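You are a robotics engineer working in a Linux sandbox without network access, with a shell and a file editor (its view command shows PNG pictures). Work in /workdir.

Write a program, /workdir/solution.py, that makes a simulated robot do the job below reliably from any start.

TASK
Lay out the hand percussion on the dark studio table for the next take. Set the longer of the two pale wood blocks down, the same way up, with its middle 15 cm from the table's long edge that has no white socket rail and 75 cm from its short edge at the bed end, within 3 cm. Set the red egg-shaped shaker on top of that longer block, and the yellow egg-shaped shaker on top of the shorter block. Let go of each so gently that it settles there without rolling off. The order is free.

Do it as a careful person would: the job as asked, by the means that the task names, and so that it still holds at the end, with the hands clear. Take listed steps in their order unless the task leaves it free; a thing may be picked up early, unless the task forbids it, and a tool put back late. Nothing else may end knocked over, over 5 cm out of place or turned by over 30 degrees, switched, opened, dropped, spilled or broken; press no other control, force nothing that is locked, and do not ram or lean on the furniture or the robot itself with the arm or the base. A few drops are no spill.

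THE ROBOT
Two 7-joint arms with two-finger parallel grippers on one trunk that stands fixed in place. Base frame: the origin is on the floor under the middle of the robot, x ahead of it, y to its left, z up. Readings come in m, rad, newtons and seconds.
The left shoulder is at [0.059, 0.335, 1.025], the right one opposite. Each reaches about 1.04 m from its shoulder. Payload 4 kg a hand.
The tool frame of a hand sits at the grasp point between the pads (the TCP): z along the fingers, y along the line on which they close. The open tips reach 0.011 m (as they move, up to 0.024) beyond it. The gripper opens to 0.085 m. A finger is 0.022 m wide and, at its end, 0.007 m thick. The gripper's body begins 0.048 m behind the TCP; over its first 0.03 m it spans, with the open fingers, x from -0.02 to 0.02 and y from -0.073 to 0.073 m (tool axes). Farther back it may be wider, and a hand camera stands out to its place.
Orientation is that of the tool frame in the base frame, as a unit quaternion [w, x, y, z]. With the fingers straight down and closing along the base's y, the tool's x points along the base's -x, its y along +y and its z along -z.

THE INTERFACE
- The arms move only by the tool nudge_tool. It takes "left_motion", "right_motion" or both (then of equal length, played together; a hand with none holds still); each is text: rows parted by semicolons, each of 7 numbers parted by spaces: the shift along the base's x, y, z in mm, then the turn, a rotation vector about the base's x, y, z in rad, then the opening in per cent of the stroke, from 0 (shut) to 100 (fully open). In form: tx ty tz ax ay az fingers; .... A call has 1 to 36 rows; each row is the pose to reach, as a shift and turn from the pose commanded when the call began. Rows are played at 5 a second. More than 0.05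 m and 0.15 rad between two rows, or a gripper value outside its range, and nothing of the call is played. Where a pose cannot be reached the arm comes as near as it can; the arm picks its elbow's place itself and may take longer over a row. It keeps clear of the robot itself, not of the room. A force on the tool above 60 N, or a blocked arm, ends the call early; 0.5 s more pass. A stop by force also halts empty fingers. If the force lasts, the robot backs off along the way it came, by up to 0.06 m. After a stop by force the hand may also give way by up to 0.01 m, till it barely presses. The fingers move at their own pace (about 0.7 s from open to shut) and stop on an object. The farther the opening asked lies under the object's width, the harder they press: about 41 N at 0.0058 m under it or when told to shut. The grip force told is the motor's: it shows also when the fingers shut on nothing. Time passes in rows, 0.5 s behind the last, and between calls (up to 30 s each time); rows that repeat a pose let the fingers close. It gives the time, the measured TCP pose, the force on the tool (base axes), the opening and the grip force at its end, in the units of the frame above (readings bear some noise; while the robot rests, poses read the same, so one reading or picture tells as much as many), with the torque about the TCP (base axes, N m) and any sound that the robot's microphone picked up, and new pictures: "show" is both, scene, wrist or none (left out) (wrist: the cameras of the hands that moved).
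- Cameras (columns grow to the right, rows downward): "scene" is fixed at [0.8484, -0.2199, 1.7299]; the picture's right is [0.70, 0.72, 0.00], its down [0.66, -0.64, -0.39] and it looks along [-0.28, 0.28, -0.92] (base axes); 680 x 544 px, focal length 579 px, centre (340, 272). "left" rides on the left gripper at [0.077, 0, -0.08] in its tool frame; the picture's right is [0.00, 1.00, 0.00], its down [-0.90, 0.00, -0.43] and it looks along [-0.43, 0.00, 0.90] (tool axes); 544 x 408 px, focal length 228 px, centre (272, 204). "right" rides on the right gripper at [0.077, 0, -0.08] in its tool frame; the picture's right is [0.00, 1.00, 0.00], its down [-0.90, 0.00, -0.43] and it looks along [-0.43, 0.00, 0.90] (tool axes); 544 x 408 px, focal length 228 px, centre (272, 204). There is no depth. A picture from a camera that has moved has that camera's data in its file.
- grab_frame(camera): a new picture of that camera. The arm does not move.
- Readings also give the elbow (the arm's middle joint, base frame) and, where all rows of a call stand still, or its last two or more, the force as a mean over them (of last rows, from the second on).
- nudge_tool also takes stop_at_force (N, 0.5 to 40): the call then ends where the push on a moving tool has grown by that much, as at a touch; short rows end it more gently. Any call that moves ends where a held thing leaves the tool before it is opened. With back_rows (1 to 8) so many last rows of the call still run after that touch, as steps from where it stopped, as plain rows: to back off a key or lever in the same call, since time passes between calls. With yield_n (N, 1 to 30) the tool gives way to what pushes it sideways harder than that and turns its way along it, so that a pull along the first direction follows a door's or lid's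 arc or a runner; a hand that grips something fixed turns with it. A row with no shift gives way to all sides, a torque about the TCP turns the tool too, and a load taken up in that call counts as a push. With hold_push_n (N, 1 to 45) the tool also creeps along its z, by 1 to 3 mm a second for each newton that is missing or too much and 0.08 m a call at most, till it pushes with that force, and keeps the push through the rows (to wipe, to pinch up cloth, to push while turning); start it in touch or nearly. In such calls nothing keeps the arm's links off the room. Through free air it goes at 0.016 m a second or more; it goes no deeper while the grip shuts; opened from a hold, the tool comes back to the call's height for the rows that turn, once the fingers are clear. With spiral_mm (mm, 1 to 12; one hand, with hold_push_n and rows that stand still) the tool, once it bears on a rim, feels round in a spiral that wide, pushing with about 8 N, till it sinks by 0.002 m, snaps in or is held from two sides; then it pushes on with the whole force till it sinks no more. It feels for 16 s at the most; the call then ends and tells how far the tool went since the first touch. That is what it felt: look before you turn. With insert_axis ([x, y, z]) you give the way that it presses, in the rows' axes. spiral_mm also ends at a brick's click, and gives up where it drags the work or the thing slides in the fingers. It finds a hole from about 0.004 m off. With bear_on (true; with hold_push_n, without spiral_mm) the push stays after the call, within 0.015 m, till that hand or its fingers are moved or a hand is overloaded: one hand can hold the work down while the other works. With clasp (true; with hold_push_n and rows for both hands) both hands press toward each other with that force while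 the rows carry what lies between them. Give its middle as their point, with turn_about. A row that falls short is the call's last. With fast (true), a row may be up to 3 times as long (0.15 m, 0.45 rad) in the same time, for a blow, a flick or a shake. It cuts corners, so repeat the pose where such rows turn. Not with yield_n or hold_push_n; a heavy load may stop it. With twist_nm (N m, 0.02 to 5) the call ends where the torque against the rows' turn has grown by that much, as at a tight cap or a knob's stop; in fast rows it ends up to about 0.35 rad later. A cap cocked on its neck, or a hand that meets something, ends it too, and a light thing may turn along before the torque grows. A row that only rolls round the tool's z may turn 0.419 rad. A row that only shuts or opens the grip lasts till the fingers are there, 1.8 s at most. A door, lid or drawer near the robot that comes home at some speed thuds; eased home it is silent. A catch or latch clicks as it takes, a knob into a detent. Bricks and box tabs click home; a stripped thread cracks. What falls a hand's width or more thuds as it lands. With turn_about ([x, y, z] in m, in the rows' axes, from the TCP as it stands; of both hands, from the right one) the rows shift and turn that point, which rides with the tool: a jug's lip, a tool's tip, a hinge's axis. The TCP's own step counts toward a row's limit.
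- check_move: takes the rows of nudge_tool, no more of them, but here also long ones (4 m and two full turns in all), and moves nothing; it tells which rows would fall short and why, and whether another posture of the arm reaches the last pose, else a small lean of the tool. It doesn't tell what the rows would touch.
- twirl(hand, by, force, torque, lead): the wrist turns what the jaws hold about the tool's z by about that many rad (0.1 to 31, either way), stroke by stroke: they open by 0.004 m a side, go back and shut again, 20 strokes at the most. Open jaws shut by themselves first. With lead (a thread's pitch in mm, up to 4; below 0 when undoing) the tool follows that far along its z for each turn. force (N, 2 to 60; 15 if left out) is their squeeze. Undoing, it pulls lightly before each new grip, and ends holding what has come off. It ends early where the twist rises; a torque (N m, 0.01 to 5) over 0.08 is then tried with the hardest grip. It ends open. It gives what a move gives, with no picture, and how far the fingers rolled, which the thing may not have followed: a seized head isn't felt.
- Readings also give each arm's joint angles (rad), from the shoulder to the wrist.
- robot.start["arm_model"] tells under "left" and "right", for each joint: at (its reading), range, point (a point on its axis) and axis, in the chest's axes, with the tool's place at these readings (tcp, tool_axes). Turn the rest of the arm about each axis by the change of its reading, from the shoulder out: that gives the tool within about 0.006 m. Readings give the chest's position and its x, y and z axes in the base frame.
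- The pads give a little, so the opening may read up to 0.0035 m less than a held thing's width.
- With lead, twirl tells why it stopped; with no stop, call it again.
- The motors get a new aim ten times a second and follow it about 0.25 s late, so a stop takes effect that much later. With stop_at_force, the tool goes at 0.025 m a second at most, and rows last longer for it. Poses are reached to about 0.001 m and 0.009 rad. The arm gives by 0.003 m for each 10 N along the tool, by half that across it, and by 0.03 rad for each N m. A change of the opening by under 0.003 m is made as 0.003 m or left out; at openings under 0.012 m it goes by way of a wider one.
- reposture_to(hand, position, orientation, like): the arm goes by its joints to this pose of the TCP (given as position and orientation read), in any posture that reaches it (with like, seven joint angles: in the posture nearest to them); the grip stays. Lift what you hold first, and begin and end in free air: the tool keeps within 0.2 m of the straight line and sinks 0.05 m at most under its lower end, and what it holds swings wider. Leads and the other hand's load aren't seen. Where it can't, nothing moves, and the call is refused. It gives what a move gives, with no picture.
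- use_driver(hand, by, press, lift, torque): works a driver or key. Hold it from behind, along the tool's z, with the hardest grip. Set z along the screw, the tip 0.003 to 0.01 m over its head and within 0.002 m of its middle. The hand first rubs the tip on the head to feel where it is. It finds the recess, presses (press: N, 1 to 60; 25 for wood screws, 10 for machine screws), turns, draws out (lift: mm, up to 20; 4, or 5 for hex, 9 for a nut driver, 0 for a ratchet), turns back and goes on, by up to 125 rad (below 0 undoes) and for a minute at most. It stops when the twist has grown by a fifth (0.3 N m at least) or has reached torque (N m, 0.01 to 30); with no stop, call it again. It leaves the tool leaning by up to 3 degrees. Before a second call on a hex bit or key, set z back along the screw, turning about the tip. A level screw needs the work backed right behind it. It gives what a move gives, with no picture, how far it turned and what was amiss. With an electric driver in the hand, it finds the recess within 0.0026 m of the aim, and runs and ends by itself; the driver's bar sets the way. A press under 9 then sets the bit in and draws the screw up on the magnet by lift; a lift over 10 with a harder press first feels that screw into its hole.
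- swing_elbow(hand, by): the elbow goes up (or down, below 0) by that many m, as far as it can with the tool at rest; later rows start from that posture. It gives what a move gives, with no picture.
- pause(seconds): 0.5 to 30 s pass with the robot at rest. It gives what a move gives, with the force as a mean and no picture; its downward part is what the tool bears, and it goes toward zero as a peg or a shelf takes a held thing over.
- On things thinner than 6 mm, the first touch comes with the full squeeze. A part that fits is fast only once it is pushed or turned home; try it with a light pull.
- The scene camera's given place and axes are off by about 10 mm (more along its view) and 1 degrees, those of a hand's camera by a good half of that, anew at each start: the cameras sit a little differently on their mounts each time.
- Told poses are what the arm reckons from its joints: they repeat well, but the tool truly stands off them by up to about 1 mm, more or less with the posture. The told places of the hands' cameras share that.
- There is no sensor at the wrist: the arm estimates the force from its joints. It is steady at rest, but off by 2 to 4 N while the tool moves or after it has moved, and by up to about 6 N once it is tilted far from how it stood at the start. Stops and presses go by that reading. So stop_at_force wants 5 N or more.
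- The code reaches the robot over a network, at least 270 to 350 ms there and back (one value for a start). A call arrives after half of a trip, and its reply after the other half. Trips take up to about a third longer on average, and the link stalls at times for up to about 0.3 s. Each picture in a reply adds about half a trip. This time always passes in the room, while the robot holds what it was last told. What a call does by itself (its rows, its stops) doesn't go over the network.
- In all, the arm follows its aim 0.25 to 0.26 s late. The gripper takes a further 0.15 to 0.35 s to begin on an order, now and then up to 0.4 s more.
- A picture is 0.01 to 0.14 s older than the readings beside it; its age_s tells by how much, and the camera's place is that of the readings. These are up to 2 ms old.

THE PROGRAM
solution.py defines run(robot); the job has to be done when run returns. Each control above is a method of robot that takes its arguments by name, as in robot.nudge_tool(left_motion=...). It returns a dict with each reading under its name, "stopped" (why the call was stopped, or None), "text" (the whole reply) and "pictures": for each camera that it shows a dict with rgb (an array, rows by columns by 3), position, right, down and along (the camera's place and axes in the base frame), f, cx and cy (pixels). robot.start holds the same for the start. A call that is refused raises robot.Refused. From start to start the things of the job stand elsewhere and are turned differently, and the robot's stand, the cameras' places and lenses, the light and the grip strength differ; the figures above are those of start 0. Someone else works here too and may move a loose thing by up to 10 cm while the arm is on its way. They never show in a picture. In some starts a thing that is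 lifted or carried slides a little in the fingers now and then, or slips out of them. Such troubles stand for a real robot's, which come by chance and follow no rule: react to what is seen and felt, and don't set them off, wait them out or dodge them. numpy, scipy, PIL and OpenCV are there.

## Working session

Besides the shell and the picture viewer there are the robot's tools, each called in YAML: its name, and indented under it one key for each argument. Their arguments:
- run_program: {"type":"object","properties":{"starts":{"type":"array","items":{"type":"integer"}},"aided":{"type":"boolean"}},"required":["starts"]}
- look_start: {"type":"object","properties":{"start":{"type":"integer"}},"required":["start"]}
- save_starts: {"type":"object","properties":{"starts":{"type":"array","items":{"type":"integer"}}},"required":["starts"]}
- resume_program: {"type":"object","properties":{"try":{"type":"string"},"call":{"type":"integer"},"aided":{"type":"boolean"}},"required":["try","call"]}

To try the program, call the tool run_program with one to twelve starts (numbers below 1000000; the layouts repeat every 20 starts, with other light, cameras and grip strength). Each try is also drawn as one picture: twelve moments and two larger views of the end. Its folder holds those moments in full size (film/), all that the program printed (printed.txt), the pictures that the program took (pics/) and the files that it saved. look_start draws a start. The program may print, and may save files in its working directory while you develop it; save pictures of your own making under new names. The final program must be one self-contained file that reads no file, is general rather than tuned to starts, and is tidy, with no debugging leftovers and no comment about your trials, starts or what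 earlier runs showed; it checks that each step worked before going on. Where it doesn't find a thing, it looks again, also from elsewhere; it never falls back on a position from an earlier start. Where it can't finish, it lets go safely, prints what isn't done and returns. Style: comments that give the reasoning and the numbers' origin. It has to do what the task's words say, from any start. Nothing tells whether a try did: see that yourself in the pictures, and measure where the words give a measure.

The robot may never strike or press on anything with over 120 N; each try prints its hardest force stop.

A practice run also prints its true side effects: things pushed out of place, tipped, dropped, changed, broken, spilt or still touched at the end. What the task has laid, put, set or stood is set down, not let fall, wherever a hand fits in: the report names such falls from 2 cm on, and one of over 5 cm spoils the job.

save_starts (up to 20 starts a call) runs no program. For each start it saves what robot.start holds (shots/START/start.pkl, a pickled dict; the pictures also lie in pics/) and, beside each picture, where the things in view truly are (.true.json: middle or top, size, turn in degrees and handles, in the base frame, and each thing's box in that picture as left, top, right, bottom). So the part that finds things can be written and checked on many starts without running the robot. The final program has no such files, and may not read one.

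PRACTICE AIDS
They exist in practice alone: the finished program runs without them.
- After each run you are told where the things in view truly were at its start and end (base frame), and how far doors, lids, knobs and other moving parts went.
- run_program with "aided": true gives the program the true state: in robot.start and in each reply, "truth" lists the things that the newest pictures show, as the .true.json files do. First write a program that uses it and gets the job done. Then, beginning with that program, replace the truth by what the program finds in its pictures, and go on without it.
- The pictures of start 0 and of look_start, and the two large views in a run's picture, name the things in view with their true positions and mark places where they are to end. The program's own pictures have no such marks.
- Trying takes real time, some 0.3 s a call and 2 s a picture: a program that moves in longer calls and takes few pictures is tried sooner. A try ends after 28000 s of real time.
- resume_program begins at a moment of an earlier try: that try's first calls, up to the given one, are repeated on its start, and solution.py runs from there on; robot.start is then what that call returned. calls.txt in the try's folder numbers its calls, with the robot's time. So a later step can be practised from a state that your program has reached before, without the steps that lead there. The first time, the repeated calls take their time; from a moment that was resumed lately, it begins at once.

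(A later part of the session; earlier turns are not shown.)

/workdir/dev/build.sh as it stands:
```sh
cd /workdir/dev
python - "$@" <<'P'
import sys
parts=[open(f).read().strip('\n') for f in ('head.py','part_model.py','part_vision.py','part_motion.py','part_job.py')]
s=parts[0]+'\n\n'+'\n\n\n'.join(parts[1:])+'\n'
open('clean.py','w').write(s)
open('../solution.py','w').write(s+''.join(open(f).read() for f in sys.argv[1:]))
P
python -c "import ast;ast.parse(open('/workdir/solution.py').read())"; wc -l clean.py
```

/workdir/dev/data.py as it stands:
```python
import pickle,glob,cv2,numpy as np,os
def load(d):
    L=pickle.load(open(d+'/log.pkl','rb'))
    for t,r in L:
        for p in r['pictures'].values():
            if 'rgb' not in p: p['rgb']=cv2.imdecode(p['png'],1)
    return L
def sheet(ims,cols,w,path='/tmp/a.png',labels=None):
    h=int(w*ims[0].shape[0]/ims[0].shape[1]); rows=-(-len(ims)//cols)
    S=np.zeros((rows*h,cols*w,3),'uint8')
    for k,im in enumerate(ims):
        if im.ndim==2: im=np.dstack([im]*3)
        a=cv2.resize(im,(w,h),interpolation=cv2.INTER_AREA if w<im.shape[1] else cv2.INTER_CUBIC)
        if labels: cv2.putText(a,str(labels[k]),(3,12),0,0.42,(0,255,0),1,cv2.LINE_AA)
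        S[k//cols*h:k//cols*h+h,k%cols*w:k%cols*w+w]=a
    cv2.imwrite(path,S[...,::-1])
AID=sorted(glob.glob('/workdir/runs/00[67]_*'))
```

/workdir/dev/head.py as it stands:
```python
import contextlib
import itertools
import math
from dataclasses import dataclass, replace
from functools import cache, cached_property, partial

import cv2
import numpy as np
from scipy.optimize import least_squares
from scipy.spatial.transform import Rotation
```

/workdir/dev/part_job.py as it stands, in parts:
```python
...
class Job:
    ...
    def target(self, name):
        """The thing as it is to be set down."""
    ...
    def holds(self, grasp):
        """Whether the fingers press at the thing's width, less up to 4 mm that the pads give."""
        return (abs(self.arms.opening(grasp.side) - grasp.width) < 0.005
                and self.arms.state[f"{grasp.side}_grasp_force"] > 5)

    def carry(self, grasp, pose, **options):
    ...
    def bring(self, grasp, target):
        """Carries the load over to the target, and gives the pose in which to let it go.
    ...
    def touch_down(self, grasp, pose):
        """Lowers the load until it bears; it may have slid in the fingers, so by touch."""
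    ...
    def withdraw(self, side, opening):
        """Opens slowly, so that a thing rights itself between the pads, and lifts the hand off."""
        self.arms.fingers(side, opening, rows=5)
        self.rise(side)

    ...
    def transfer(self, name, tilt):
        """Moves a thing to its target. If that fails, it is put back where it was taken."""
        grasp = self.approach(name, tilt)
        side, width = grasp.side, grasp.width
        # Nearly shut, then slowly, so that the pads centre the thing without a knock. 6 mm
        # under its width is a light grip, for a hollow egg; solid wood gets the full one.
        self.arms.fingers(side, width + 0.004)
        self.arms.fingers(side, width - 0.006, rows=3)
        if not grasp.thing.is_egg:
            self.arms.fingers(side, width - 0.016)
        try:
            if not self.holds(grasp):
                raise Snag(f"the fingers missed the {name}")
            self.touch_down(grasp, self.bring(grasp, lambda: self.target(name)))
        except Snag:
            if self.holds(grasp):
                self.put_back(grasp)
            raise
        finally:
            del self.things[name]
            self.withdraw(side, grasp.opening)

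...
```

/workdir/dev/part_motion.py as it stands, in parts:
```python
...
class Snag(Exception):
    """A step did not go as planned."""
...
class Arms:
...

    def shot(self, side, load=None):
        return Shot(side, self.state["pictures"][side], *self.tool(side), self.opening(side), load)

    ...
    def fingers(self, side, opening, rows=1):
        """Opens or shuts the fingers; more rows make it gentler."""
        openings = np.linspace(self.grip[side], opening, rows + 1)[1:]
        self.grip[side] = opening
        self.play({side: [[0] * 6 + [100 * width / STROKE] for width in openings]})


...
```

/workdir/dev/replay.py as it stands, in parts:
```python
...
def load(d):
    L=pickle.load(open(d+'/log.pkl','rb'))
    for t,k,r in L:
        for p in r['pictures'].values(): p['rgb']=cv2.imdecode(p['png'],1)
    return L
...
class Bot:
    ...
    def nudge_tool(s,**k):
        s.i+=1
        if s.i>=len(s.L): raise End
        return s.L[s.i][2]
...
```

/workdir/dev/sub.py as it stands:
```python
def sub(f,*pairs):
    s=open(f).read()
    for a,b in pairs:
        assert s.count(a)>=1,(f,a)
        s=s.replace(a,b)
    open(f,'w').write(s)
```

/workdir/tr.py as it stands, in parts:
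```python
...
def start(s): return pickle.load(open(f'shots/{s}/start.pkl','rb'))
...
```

run_program:
  starts: [204,205,216,217,215,202]

```text
start 204: the program ran to its end; ended at 196 s after 74 calls; force stops 0; side effects: none; picture: runs/016_start204/film.png
truly, at the start (base frame, m): wood block middle [0.629, -0.284, 0.746], turned 20.0 degrees; studio table front top [0.68, 0.06, 0.725], turned 0.0 degrees; egg shaker middle [0.68, -0.134, 0.752], turned -138.0 degrees; egg shaker middle [0.782, 0.227, 0.752], turned 176.0 degrees; wood block middle [0.729, 0.338, 0.746], turned -82.0 degrees; egg shaker middle [0.62, 0.18, 0.752], turned 0.0 degrees; green patch cable plug middle [0.879, -0.137, 0.729], turned -91.0 degrees; purple instrument cable plug middle [0.891, -0.215, 0.731], turned 91.0 degrees; green patch cable plug middle [0.879, -0.093, 0.729], turned -92.0 degrees
truly, at the end (base frame, m): wood block middle [0.7, 0.068, 0.746], turned 20.0 degrees; studio table front top [0.68, 0.06, 0.725], turned 0.0 degrees; egg shaker middle [0.701, 0.069, 0.795], turned -138.0 degrees; egg shaker middle [0.729, 0.339, 0.795], turned 173.0 degrees; wood block middle [0.729, 0.338, 0.746], turned -82.0 degrees; egg shaker middle [0.62, 0.18, 0.752], turned 0.0 degrees; rechargeable battery middle [0.847, -0.379, 0.735], turned -90.0 degrees; rechargeable battery middle [0.875, -0.379, 0.735], turned -90.0 degrees; red patch cable plug middle [0.879, 0.286, 0.729], turned -91.0 degrees; parts tray middle [0.875, -0.41, 0.734], turned -90.0 degrees; cassette middle [0.865, 0.44, 0.731], turned -86.0 degrees; nine volt battery middle [0.875, -0.445, 0.737], turned 0.0 degrees; purple instrument cable plug middle [0.891, -0.285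, 0.731], turned -91.0 degrees; red patch cable plug middle [0.879, 0.234, 0.729], turned 90.0 degrees; alkaline battery middle [0.903, -0.379, 0.735], turned -90.0 degrees; purple instrument cable plug middle [0.891, -0.215, 0.731], turned 91.0 degrees
truly, parts that move: drum machine step eight button slides from 0 (shut) to 3 (open) mm: -0 at the start, -0 to -0 on the way, -0 at the end; drum machine step seven button slides from 0 (shut) to 3 (open) mm: -0 at the start, -0 to -0 on the way, -0 at the end; drum machine fill button slides from 0 (shut) to 3 (open) mm: -0 at the start, -0 to -0 on the way, -0 at the end; drum machine clear button slides from 0 (shut) to 3 (open) mm: -0 at the start, -0 to -0 on the way, -0 at the end; drum machine play button slides from 0 (shut) to 3 (open) mm: -0 at the start, -0 to -0 on the way, -0 at the end; drum machine step three button slides from 0 (shut) to 3 (open) mm: -0 at the start, -0 to -0 on the way, -0 at the end; drum machine step four button slides from 0 (shut) to 3 (open) mm: -0 at the start, -0 to -0 on the way, -0 at the end; drum machine step two button slides from 0 (shut) to 3 (open) mm: -0 at the start, -0 to -0 on the way, -0 at the end
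done: the yellow egg is on the short block
done: the long block is at its place
done: the red egg is on the long block
t 195.5 calls 75 cpu 12

start 205: the program ran to its end; ended at 225 s after 88 calls; force stops 0; side effects: none; picture: runs/016_start205/film.png
truly, at the start (base frame, m): wood block middle [0.761, -0.389, 0.746], turned 20.0 degrees; studio table front top [0.78, 0.01, 0.725], turned 0.0 degrees; egg shaker middle [0.898, -0.141, 0.752], turned -70.0 degrees; egg shaker middle [0.671, 0.222, 0.752], turned 47.0 degrees; wood block middle [0.836, 0.224, 0.746], turned 70.0 degrees; egg shaker middle [0.72, 0.13, 0.752], turned 0.0 degrees
truly, at the end (base frame, m): wood block middle [0.8, 0.018, 0.746], turned 20.0 degrees; studio table front top [0.78, 0.01, 0.725], turned 0.0 degrees; egg shaker middle [0.8, 0.018, 0.795], turned -51.0 degrees; egg shaker middle [0.835, 0.224, 0.795], turned 45.0 degrees; wood block middle [0.836, 0.224, 0.746], turned 70.0 degrees; egg shaker middle [0.72, 0.13, 0.752], turned 0.0 degrees; rechargeable battery middle [0.947, -0.429, 0.735], turned -90.0 degrees; cassette middle [0.965, 0.39, 0.731], turned -86.0 degrees; rechargeable battery middle [0.975, -0.429, 0.735], turned -90.0 degrees; purple instrument cable plug middle [0.991, -0.335, 0.731], turned -91.0 degrees
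truly, parts that move: drum machine step eight button slides from 0 (shut) to 3 (open) mm: -0 at the start, -0 to -0 on the way, -0 at the end; practice pad power button slides from 0 (shut) to 3 (open) mm: -0 at the start, -0 to -0 on the way, -0 at the end; drum machine step one button slides from 0 (shut) to 3 (open) mm: -0 at the start, -0 to -0 on the way, -0 at the end; drum machine step two button slides from 0 (shut) to 3 (open) mm: -0 at the start, -0 to -0 on the way, -0 at the end; drum machine step three button slides from 0 (shut) to 3 (open) mm: -0 at the start, -0 to -0 on the way, -0 at the end; drum machine step four button slides from 0 (shut) to 3 (open) mm: -0 at the start, -0 to -0 on the way, -0 at the end; drum machine step five button slides from 0 (shut) to 3 (open) mm: -0 at the start, -0 to -0 on the way, -0 at the end; drum machine step six button slides from 0 (shut) to 3 (open) mm: -0 at the start, -0 to -0 on the way, -0 at the end
   STOP 128.9 ['transfer', 'bring', 'carry'] stopped in row 3 (right hand): the held thing left the tool; the commanded pose is now the measured one
the long block is not in the fingers
done: the yellow egg is on the short block
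done: the long block is at its place
done: the red egg is on the long block
t 224.3 calls 89 cpu 13

start 216: the program ran to its end; ended at 191 s after 75 calls; force stops 0; side effects: none; picture: runs/016_start216/film.png
truly, at the start (base frame, m): wood block middle [0.637, -0.301, 0.746], turned 20.0 degrees; studio table front top [0.68, 0.01, 0.725], turned 0.0 degrees; egg shaker middle [0.657, -0.187, 0.752], turned -55.0 degrees; egg shaker middle [0.772, 0.408, 0.752], turned -146.0 degrees; wood block middle [0.646, 0.418, 0.746], turned 53.0 degrees; egg shaker middle [0.62, 0.13, 0.752], turned 0.0 degrees
truly, at the end (base frame, m): wood block middle [0.702, 0.022, 0.746], turned 20.0 degrees; studio table front top [0.68, 0.01, 0.725], turned 0.0 degrees; egg shaker middle [0.7, 0.022, 0.795], turned -61.0 degrees; egg shaker middle [0.646, 0.421, 0.795], turned -147.0 degrees; wood block middle [0.646, 0.418, 0.746], turned 53.0 degrees; egg shaker middle [0.62, 0.13, 0.752], turned 0.0 degrees; rechargeable battery middle [0.847, -0.429, 0.735], turned -90.0 degrees; cassette middle [0.865, 0.39, 0.731], turned -86.0 degrees; purple instrument cable plug middle [0.891, -0.335, 0.731], turned -91.0 degrees; rechargeable battery middle [0.875, -0.429, 0.735], turned -90.0 degrees; drum machine step eight button middle [0.873, 0.512, 0.768], slid to -0.0 (shut 0.0, open 0.003); purple instrument cable plug middle [0.891, -0.265, 0.731], turned 91.0 degrees; red patch cable plug middle [0.879, 0.236, 0.729], turned -91.0 degrees; parts tray middle [0.875, -0.46, 0.734], turned -90.0 degrees; alkaline battery middle [0.903, -0.429, 0.735], turned -90.0 degrees; drum machine step seven button middle [0.873, 0.54, 0.768], slid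 to -0.0 (shut 0.0, open 0.003)
truly, parts that move: drum machine step eight button slides from 0 (shut) to 3 (open) mm: -0 at the start, -0 to -0 on the way, -0 at the end; drum machine step seven button slides from 0 (shut) to 3 (open) mm: -0 at the start, -0 to -0 on the way, -0 at the end; drum machine step six button slides from 0 (shut) to 3 (open) mm: -0 at the start, -0 to -0 on the way, -0 at the end; drum machine fill button slides from 0 (shut) to 3 (open) mm: -0 at the start, -0 to -0 on the way, -0 at the end; drum machine clear button slides from 0 (shut) to 3 (open) mm: -0 at the start, -0 to -0 on the way, -0 at the end; drum machine play button slides from 0 (shut) to 3 (open) mm: -0 at the start, -0 to -0 on the way, -0 at the end; drum machine step five button slides from 0 (shut) to 3 (open) mm: -0 at the start, -0 to -0 on the way, -0 at the end; drum machine step four button slides from 0 (shut) to 3 (open) mm: -0 at the start, -0 to -0 on the way, -0 at the end
done: the yellow egg is on the short block
done: the long block is at its place
done: the red egg is on the long block
t 190.7 calls 76 cpu 11

start 217: the program ran to its end; ended at 222 s after 81 calls; force stops 0; side effects: none; picture: runs/016_start217/film.png
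truly, at the start (base frame, m): wood block middle [0.685, -0.492, 0.746], turned 20.0 degrees; studio table front top [0.73, 0.01, 0.725], turned 0.0 degrees; egg shaker middle [0.713, -0.11, 0.752], turned 12.0 degrees; egg shaker middle [0.62, 0.042, 0.752], turned -90.0 degrees; wood block middle [0.76, 0.205, 0.746], turned -82.0 degrees; egg shaker middle [0.67, 0.13, 0.752], turned 0.0 degrees
truly, at the end (base frame, m): wood block middle [0.751, 0.019, 0.746], turned 20.0 degrees; studio table front top [0.73, 0.01, 0.725], turned 0.0 degrees; egg shaker middle [0.751, 0.019, 0.795], turned 20.0 degrees; egg shaker middle [0.759, 0.204, 0.795], turned -91.0 degrees; wood block middle [0.76, 0.205, 0.746], turned -82.0 degrees; egg shaker middle [0.67, 0.13, 0.752], turned 0.0 degrees; rechargeable battery middle [0.897, -0.429, 0.735], turned -90.0 degrees; cassette middle [0.915, 0.39, 0.731], turned -86.0 degrees; rechargeable battery middle [0.925, -0.429, 0.735], turned -90.0 degrees; purple instrument cable plug middle [0.941, -0.335, 0.731], turned -91.0 degrees; purple instrument cable plug middle [0.941, -0.265, 0.731], turned 91.0 degrees; red patch cable plug middle [0.929, 0.236, 0.729], turned -91.0 degrees; parts tray middle [0.925, -0.46, 0.734], turned -90.0 degrees; nine volt battery middle [0.925, -0.495, 0.737], turned 0.0 degrees; green patch cable plug middle [0.929, -0.187, 0.729], turned -91.0 degrees; alkaline battery middle [0.953, -0.429, 0.735], turned -90.0 degrees
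truly, parts that move: drum machine step eight button slides from 0 (shut) to 3 (open) mm: -0 at the start, -0 to -0 on the way, -0 at the end; drum machine step seven button slides from 0 (shut) to 3 (open) mm: -0 at the start, -0 to -0 on the way, -0 at the end; practice pad power button slides from 0 (shut) to 3 (open) mm: -0 at the start, -0 to -0 on the way, -0 at the end; drum machine step one button slides from 0 (shut) to 3 (open) mm: -0 at the start, -0 to -0 on the way, -0 at the end; drum machine step two button slides from 0 (shut) to 3 (open) mm: -0 at the start, -0 to -0 on the way, -0 at the end; drum machine step three button slides from 0 (shut) to 3 (open) mm: -0 at the start, -0 to -0 on the way, -0 at the end; drum machine step four button slides from 0 (shut) to 3 (open) mm: -0 at the start, -0 to -0 on the way, -0 at the end; drum machine step five button slides from 0 (shut) to 3 (open) mm: -0 at the start, -0 to -0 on the way, -0 at the end
the long block has moved
the long block has moved
done: the yellow egg is on the short block
done: the long block is at its place
done: the red egg is on the long block
t 221.6 calls 82 cpu 21

start 215: the program ran to its end; ended at 370 s after 136 calls; force stops 0; side effects: none; picture: runs/016_start215/film.png
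truly, at the start (base frame, m): wood block middle [0.778, -0.235, 0.746], turned 20.0 degrees; studio table front top [0.78, 0.01, 0.725], turned 0.0 degrees; egg shaker middle [0.898, -0.133, 0.752], turned 164.0 degrees; egg shaker middle [0.785, 0.198, 0.752], turned -103.0 degrees; wood block middle [0.688, 0.454, 0.746], turned -117.0 degrees; egg shaker middle [0.72, 0.13, 0.752], turned 0.0 degrees
truly, at the end (base frame, m): wood block middle [0.778, -0.235, 0.746], turned 20.0 degrees; studio table front top [0.78, 0.01, 0.725], turned 0.0 degrees; egg shaker middle [0.896, -0.117, 0.752], turned 168.0 degrees; egg shaker middle [0.687, 0.453, 0.795], turned -103.0 degrees; wood block middle [0.688, 0.454, 0.746], turned -117.0 degrees; egg shaker middle [0.72, 0.13, 0.752], turned 0.0 degrees; rechargeable battery middle [0.947, -0.429, 0.735], turned -90.0 degrees; cassette middle [0.965, 0.39, 0.731], turned -86.0 degrees; rechargeable battery middle [0.975, -0.429, 0.735], turned -90.0 degrees; purple instrument cable plug middle [0.991, -0.335, 0.731], turned -91.0 degrees
truly, parts that move: drum machine step eight button slides from 0 (shut) to 3 (open) mm: -0 at the start, -0 to -0 on the way, -0 at the end; drum machine step seven button slides from 0 (shut) to 3 (open) mm: -0 at the start, -0 to -0 on the way, -0 at the end; practice pad power button slides from 0 (shut) to 3 (open) mm: -0 at the start, -0 to -0 on the way, -0 at the end; drum machine step one button slides from 0 (shut) to 3 (open) mm: -0 at the start, -0 to -0 on the way, -0 at the end; drum machine step two button slides from 0 (shut) to 3 (open) mm: -0 at the start, -0 to -0 on the way, -0 at the end; drum machine step three button slides from 0 (shut) to 3 (open) mm: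 -0 at the start, -0 to -0 on the way, -0 at the end; drum machine step four button slides from 0 (shut) to 3 (open) mm: -0 at the start, -0 to -0 on the way, -0 at the end; drum machine step five button slides from 0 (shut) to 3 (open) mm: -0 at the start, -0 to -0 on the way, -0 at the end
the fingers missed the red egg
the fingers missed the red egg
the fingers missed the red egg
the fingers missed the red egg
the fingers missed the red egg
the fingers missed the red egg
the fingers missed the red egg
the fingers missed the red egg
the fingers missed the red egg
the fingers missed the red egg
done: the yellow egg is on the short block
NOT DONE: the long block is not at its place
NOT DONE: the red egg is not on the long block
t 369.7 calls 137 cpu 13

start 202: the program ran to its end; ended at 200 s after 74 calls; force stops 0; side effects: none; picture: runs/016_start202/film.png
truly, at the start (base frame, m): wood block middle [0.737, -0.196, 0.746], turned 20.0 degrees; studio table front top [0.73, 0.06, 0.725], turned 0.0 degrees; egg shaker middle [0.805, -0.093, 0.752], turned 138.0 degrees; egg shaker middle [0.806, 0.243, 0.752], turned -58.0 degrees; wood block middle [0.653, 0.376, 0.746], turned -96.0 degrees; egg shaker middle [0.67, 0.18, 0.752], turned 0.0 degrees
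truly, at the end (base frame, m): wood block middle [0.75, 0.071, 0.746], turned 20.0 degrees; studio table front top [0.73, 0.06, 0.725], turned 0.0 degrees; egg shaker middle [0.751, 0.071, 0.795], turned 158.0 degrees; egg shaker middle [0.653, 0.377, 0.795], turned -86.0 degrees; wood block middle [0.653, 0.376, 0.746], turned -96.0 degrees; egg shaker middle [0.67, 0.18, 0.752], turned 0.0 degrees; rechargeable battery middle [0.897, -0.379, 0.735], turned -90.0 degrees; rechargeable battery middle [0.925, -0.379, 0.735], turned -90.0 degrees; red patch cable plug middle [0.929, 0.286, 0.729], turned -91.0 degrees; cassette middle [0.915, 0.44, 0.731], turned -86.0 degrees; parts tray middle [0.925, -0.41, 0.734], turned -90.0 degrees; nine volt battery middle [0.925, -0.445, 0.737], turned 0.0 degrees; purple instrument cable plug middle [0.941, -0.285, 0.731], turned -91.0 degrees; red patch cable plug middle [0.929, 0.234, 0.729], turned 90.0 degrees; alkaline battery middle [0.953, -0.379, 0.735], turned -90.0 degrees; purple instrument cable plug middle [0.941, -0.215, 0.731], turned 91.0 degrees
truly, parts that move: drum machine step eight button slides from 0 (shut) to 3 (open) mm: -0 at the start, -0 to -0 on the way, -0 at the end; drum machine step three button slides from 0 (shut) to 3 (open) mm: -0 at the start, -0 to -0 on the way, -0 at the end; drum machine step four button slides from 0 (shut) to 3 (open) mm: -0 at the start, -0 to -0 on the way, -0 at the end; drum machine step two button slides from 0 (shut) to 3 (open) mm: -0 at the start, -0 to -0 on the way, -0 at the end; drum machine step five button slides from 0 (shut) to 3 (open) mm: -0 at the start, -0 to -0 on the way, -0 at the end; drum machine step one button slides from 0 (shut) to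 3 (open) mm: -0 at the start, -0 to -0 on the way, -0 at the end; practice pad power button slides from 0 (shut) to 3 (open) mm: -0 at the start, -0 to -0 on the way, -0 at the end; drum machine step six button slides from 0 (shut) to 3 (open) mm: -0 at the start, -0 to -0 on the way, -0 at the end
done: the yellow egg is on the short block
done: the long block is at its place
done: the red egg is on the long block
t 199.6 calls 75 cpu 12
```

```bash
cd /workdir/dev && python replay.py c 016_start215 22 56 | cut -c1-150; python - <<'E'
import pickle
L=pickle.load(open('/workdir/runs/016_start215/log.pkl','rb'))
for tag,k,r in L:
    if tag.endswith('transfer/fingers') and 'right_motion' in k and k['right_motion'].count(';')==2: print([round(.85*float(x.split()[-1]),1) for x in k['right_motion'].split(';')],r['right_opening'],r['right_grasp_force'])
E
```

```text
22 74.6 step/transfer/withdraw/fingers l rows 5 [0.686, 0.4544, 0.8001] 0.1 25.0 F [-1.1, -1.0, 0.4] 0.0684 0.2 
23 76.6 step/transfer/withdraw/rise l rows 6 [0.6857, 0.4543, 0.8849] 0.1 25.0 F [-2.2, 1.1, -0.6] 0.0684 0.1 
24 78.3 step/find l rows 4 [0.6061, 0.4545, 0.89] 0.1 25.0 F [1.1, 0.6, 0.7] 0.0684 0.1 
25 80.6 tep/transfer/approach/stand_by l rows 5 [0.6397, 0.3358, 1.0153] 0.3 24.8 F [-0.3, 1.3, 0.2] 0.0684 0.0 
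26 83.5 step/transfer/approach r rows 10 [0.8946, -0.1321, 0.8818] 10.1 34.9 F [1.9, 0.8, -0.4] 0.0684 0.0 
27 84.8 step/transfer/approach r rows 1 [0.895, -0.1317, 0.8839] 10.1 35.0 F [2.1, 1.3, -2.6] 0.0684 0.0 
28 86.6 step/transfer/approach r rows 4 [0.8946, -0.1316, 0.8181] 10.1 35.0 F [2.5, -2.3, 0.4] 0.068 0.0 
29 90.5 step/transfer/approach r rows 14 [0.8941, -0.1314, 0.758] 10.1 35.0 F [2.1, -0.2, 0.1] 0.0684 0.1 
30 92.2 step/transfer/fingers r rows 1 [0.8942, -0.1314, 0.7582] 9.6 35.0 F [2.4, -0.7, 0.5] 0.046 0.2 
31 98.7 step/transfer/fingers r rows 3 [0.8942, -0.1314, 0.7583] 9.6 35.0 F [2.3, -0.6, 0.6] 0.0388 4.0 
32 101.5 step/transfer/withdraw/fingers r rows 5 [0.8941, -0.1315, 0.7582] 9.6 35.0 F [2.3, -0.7, 0.4] 0.068 0.0 
33 104.2 step/transfer/withdraw/rise r rows 9 [0.8945, -0.1315, 0.8841] 9.6 35.0 F [1.5, -3.4, 0.5] 0.068 0.0 
34 105.7 step/find r rows 3 [0.8189, -0.131, 0.89] 0.1 25.0 F [0.5, -1.2, 0.6] 0.068 0.2 
35 108.6 tep/transfer/approach/stand_by r rows 8 [0.6398, -0.3345, 1.015] 0.1 25.1 F [1.7, -2.1, -1.4] 0.068 0.0 
36 112.3 step/transfer/approach r rows 10 [0.895, -0.1293, 0.8851] 9.7 35.0 F [0.6, -1.4, -1.8] 0.068 0.1 
37 114.4 step/transfer/approach r rows 1 [0.894, -0.1294, 0.8809] 10.2 35.0 F [2.4, -1.1, -1.9] 0.068 0.1 
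38 116.0 step/transfer/approach r rows 4 [0.8939, -0.1302, 0.818] 10.1 34.7 F [1.5, -1.2, 1.0] 0.068 0.2 
39 120.0 step/transfer/approach r rows 14 [0.8943, -0.1294, 0.7574] 9.8 35.2 F [0.5, -1.3, -0.4] 0.068 0.0 
40 121.7 step/transfer/fingers r rows 1 [0.8943, -0.1294, 0.7576] 9.8 35.2 F [0.6, -1.3, -0.4] 0.046 0.0 
41 123.5 step/transfer/fingers r rows 3 [0.8943, -0.1295, 0.7576] 9.8 35.2 F [0.5, -1.3, -0.3] 0.0388 4.0 
42 125.8 step/transfer/withdraw/fingers r rows 5 [0.8943, -0.1297, 0.7576] 9.8 35.2 F [0.6, -1.3, -0.3] 0.0684 0.0 
43 128.4 step/transfer/withdraw/rise r rows 9 [0.8942, -0.1296, 0.8847] 9.8 35.2 F [1.3, -2.1, -1.3] 0.0684 0.2 
44 129.9 step/find r rows 3 [0.8181, -0.1288, 0.8903] -0.0 25.2 F [2.0, -2.0, -0.4] 0.0684 0.0 
45 132.8 tep/transfer/approach/stand_by r rows 8 [0.6401, -0.3336, 1.0154] 0.0 25.1 F [2.1, -2.0, -0.5] 0.0684 0.1 
46 135.9 step/transfer/approach r rows 10 [0.8947, -0.1284, 0.8831] 10.0 34.7 F [2.3, 0.4, 0.0] 0.068 0.1 
47 137.2 step/transfer/approach r rows 1 [0.8942, -0.1289, 0.8822] 9.9 35.1 F [4.1, -0.4, -1.0] 0.0684 0.1 
48 138.9 step/transfer/approach r rows 4 [0.8956, -0.1274, 0.8182] 9.9 35.1 F [0.4, -0.4, -0.9] 0.0684 0.0 
49 142.8 step/transfer/approach r rows 14 [0.8948, -0.1277, 0.7571] 10.1 35.2 F [3.4, -3.0, 1.3] 0.068 0.0 
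50 144.5 step/transfer/fingers r rows 1 [0.8949, -0.1277, 0.7575] 10.6 35.2 F [4.3, -2.3, 0.0] 0.046 0.0 
51 145.9 step/transfer/fingers r rows 3 [0.8949, -0.1278, 0.7575] 10.6 35.2 F [4.2, -2.3, 0.1] 0.0388 3.6 
52 148.0 step/transfer/withdraw/fingers r rows 5 [0.8948, -0.1277, 0.7575] 10.6 35.2 F [4.3, -2.3, 0.0] 0.068 0.0 
53 150.7 step/transfer/withdraw/rise r rows 9 [0.895, -0.1278, 0.8848] 10.6 34.9 F [2.6, -1.1, -1.7] 0.068 0.1 
54 152.3 step/find r rows 4 [0.8174, -0.1278, 0.8903] -0.1 25.1 F [1.9, -0.5, -1.3] 0.068 0.2 
55 155.2 tep/transfer/approach/stand_by r rows 8 [0.6404, -0.334, 1.0148] 0.0 25.1 F [0.6, -1.9, -1.2] 0.068 0.1 
56 158.9 step/transfer/approach r rows 10 [0.8938, -0.1274, 0.8842] 9.6 35.1 F [0.5, 0.1, -2.3] 0.068 0.1 
[42.6, 39.3, 35.9] 0.0388 4.0
[42.6, 39.3, 35.9] 0.0388 4.0
[42.6, 39.3, 35.9] 0.0388 3.6
[42.6, 39.3, 35.9] 0.0388 3.7
[42.6, 39.3, 35.9] 0.0388 4.1
[42.6, 39.3, 35.9] 0.0388 4.9
[42.6, 39.3, 35.9] 0.0388 4.3
[42.6, 39.3, 35.9] 0.0388 4.0
[42.6, 39.3, 35.9] 0.0388 4.0
[42.6, 39.3, 35.9] 0.0388 4.4
```

```bash
cd /workdir/dev && python - <<'E'
from sub import sub
sub('part_motion.py',('''    def shot(self, side, load=None):
''','''    def squeeze(self, side):
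        return self.state[f"{side}_grasp_force"]

    def shot(self, side, load=None):
'''))
sub('part_job.py',
('''                and self.arms.state[f"{grasp.side}_grasp_force"] > 5)
''','''                and self.arms.squeeze(grasp.side) > 5)

    def take_hold(self, grasp):
        """Shuts the fingers: lightly on a hollow egg, with their whole force on wood."""
        # Nearly shut, then slowly, so that the pads centre the thing without a knock.
        self.arms.fingers(grasp.side, grasp.width + 0.004)
        self.arms.fingers(grasp.side, grasp.width - 0.006, rows=3)
        # The gripper may leave out a change of under 3 mm, so it goes on by 4 mm till it grips.
        for under in (0.010, 0.014):
            if not grasp.thing.is_egg or self.arms.squeeze(grasp.side) < 12:
                self.arms.fingers(grasp.side, grasp.width - under)
        if not self.holds(grasp):
            raise Snag(f"the fingers missed the {grasp.thing.name}")
'''))
s=open('part_job.py').read()
i=s.index("        side, width = grasp.side, grasp.width\n"); j=s.index("            self.touch_down(grasp, self.bring(grasp, lambda: self.target(name)))")
s=s[:i]+"        try:\n            self.take_hold(grasp)\n"+s[j:]
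s=s.replace("self.withdraw(side, grasp.opening)","self.withdraw(grasp.side, grasp.opening)")
open('part_job.py','w').write(s)
E
python replay.py c 014_start210 50 62 | grep fingers | cut -c1-140; grep -n "^5[3-8] " ../runs/014_start210/calls.txt; cat > ../solution.py <<'E'
def run(robot):
    print(robot.start['right_opening'], robot.start['right_grasp_force'])
    for pct in (37.5, 33, 33, 33, 50, 80):
        r = robot.nudge_tool(right_motion="0 0 0 0 0 0 %s" % pct)
        print(pct, r['t'], r['right_opening'], r['right_grasp_force'])
    robot.nudge_tool(right_motion="0 0 30 0 0 0 80; 0 0 60 0 0 0 80; 0 0 100 0 0 0 80")
E
```

```text
53 146.2 step/transfer/fingers r rows 1 [0.6707, -0.2054, 0.7595] -19.8 24.9 F [-0.2, 0.3, -0.2] 0.0464 0.0 
54 148.4 step/transfer/fingers r rows 3 [0.6705, -0.2055, 0.7597] -19.8 24.9 F [-0.1, 0.3, -0.3] 0.0411 27.3 
60 162.1 step/transfer/withdraw/fingers r rows 5 [0.8008, -0.0269, 0.8025] 10.0 24.8 F [-1.9, 1.9, -0.4] 0.068 0.1 
53:53 146.2 s nudge_tool
54:54 148.4 s nudge_tool
55:55 150.1 s nudge_tool
56:56 152.8 s nudge_tool
57:57 154.7 s nudge_tool
58:58 156.0 s nudge_tool
```

resume_program:
  try: "014_start210"
  call: 54

```text
start 210: the program ran to its end; ended at 159 s after 7 calls; force stops 0; side effects: none; picture: runs/017_start210/film.png
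truly, at the start (base frame, m): wood block middle [0.838, -0.22, 0.746], turned 20.0 degrees; studio table front top [0.78, -0.04, 0.725], turned 0.0 degrees; egg shaker middle [0.672, -0.208, 0.752], turned -28.0 degrees; egg shaker middle [0.825, 0.156, 0.752], turned 109.0 degrees; wood block middle [0.829, 0.484, 0.746], turned 91.0 degrees; egg shaker middle [0.72, 0.08, 0.752], turned 0.0 degrees
truly, at the end (base frame, m): wood block middle [0.802, -0.029, 0.746], turned 20.0 degrees; studio table front top [0.78, -0.04, 0.725], turned 0.0 degrees; egg shaker middle [0.673, -0.207, 0.752], turned -28.0 degrees; egg shaker middle [0.828, 0.484, 0.795], turned 104.0 degrees; wood block middle [0.829, 0.484, 0.746], turned 91.0 degrees; egg shaker middle [0.72, 0.08, 0.752], turned 0.0 degrees; green patch cable plug middle [0.979, -0.193, 0.729], turned -92.0 degrees; green patch cable plug middle [0.979, -0.237, 0.729], turned -91.0 degrees; blue patch cable plug middle [0.979, -0.12, 0.729], turned -97.0 degrees; purple instrument cable plug middle [0.991, -0.315, 0.731], turned 91.0 degrees; blue patch cable plug middle [0.979, -0.06, 0.729], turned -91.0 degrees; purple instrument cable plug middle [0.991, -0.385, 0.731], turned -91.0 degrees; yellow patch cable plug middle [0.979, -0.007, 0.729], turned -106.0 degrees; rechargeable battery middle [0.947, -0.479, 0.735], turned -90.0 degrees; rechargeable battery middle [0.975, -0.479, 0.735], turned -90.0 degrees; cassette middle [0.965, 0.34, 0.731], turned -86.0 degrees
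truly, parts that move: drum machine step eight button slides from 0 (shut) to 3 (open) mm: -0 at the start, -0 to -0 on the way, -0 at the end; drum machine step seven button slides from 0 (shut) to 3 (open) mm: -0 at the start, -0 to -0 on the way, -0 at the end; drum machine step six button slides from 0 (shut) to 3 (open) mm: -0 at the start, -0 to -0 on the way, -0 at the end; drum machine step five button slides from 0 (shut) to 3 (open) mm: -0 at the start, -0 to -0 on the way, -0 at the end; drum machine step four button slides from 0 (shut) to 3 (open) mm: -0 at the start, -0 to -0 on the way, -0 at the end; drum machine step one button slides from 0 (shut) to 3 (open) mm: -0 at the start, -0 to -0 on the way, -0 at the end; drum machine step two button slides from 0 (shut) to 3 (open) mm: -0 at the start, -0 to -0 on the way, -0 at the end; drum machine step three button slides from 0 (shut) to 3 (open) mm: -0 at the start, -0 to -0 on the way, -0 at the end
0.0411 26.7
37.5 150.0 0.0411 40.5
33 151.1 0.0411 40.6
33 152.1 0.0411 39.9
33 153.2 0.0411 40.5
50 154.8 0.0428 0.1
80 156.5 0.068 0.0
```

```bash
cd /workdir/dev && bash build.sh tail_dev.py && python -m pyflakes clean.py 2>&1 | head; awk 'length>100{print FILENAME": "FNR": "length}' clean.py; sed -n '/def transfer/,/def put_back/p' clean.py
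```

```text
1290 clean.py
python3.13: No module named pyflakes
clean.py: 453: 101
clean.py: 805: 101
clean.py: 1252: 101
    def transfer(self, name, tilt):
        """Moves a thing to its target. If that fails, it is put back where it was taken."""
        grasp = self.approach(name, tilt)
        try:
            self.take_hold(grasp)
            self.touch_down(grasp, self.bring(grasp, lambda: self.target(name)))
        except Snag:
            if self.holds(grasp):
                self.put_back(grasp)
            raise
        finally:
            del self.things[name]
            self.withdraw(grasp.side, grasp.opening)

    def put_back(self, grasp):
```

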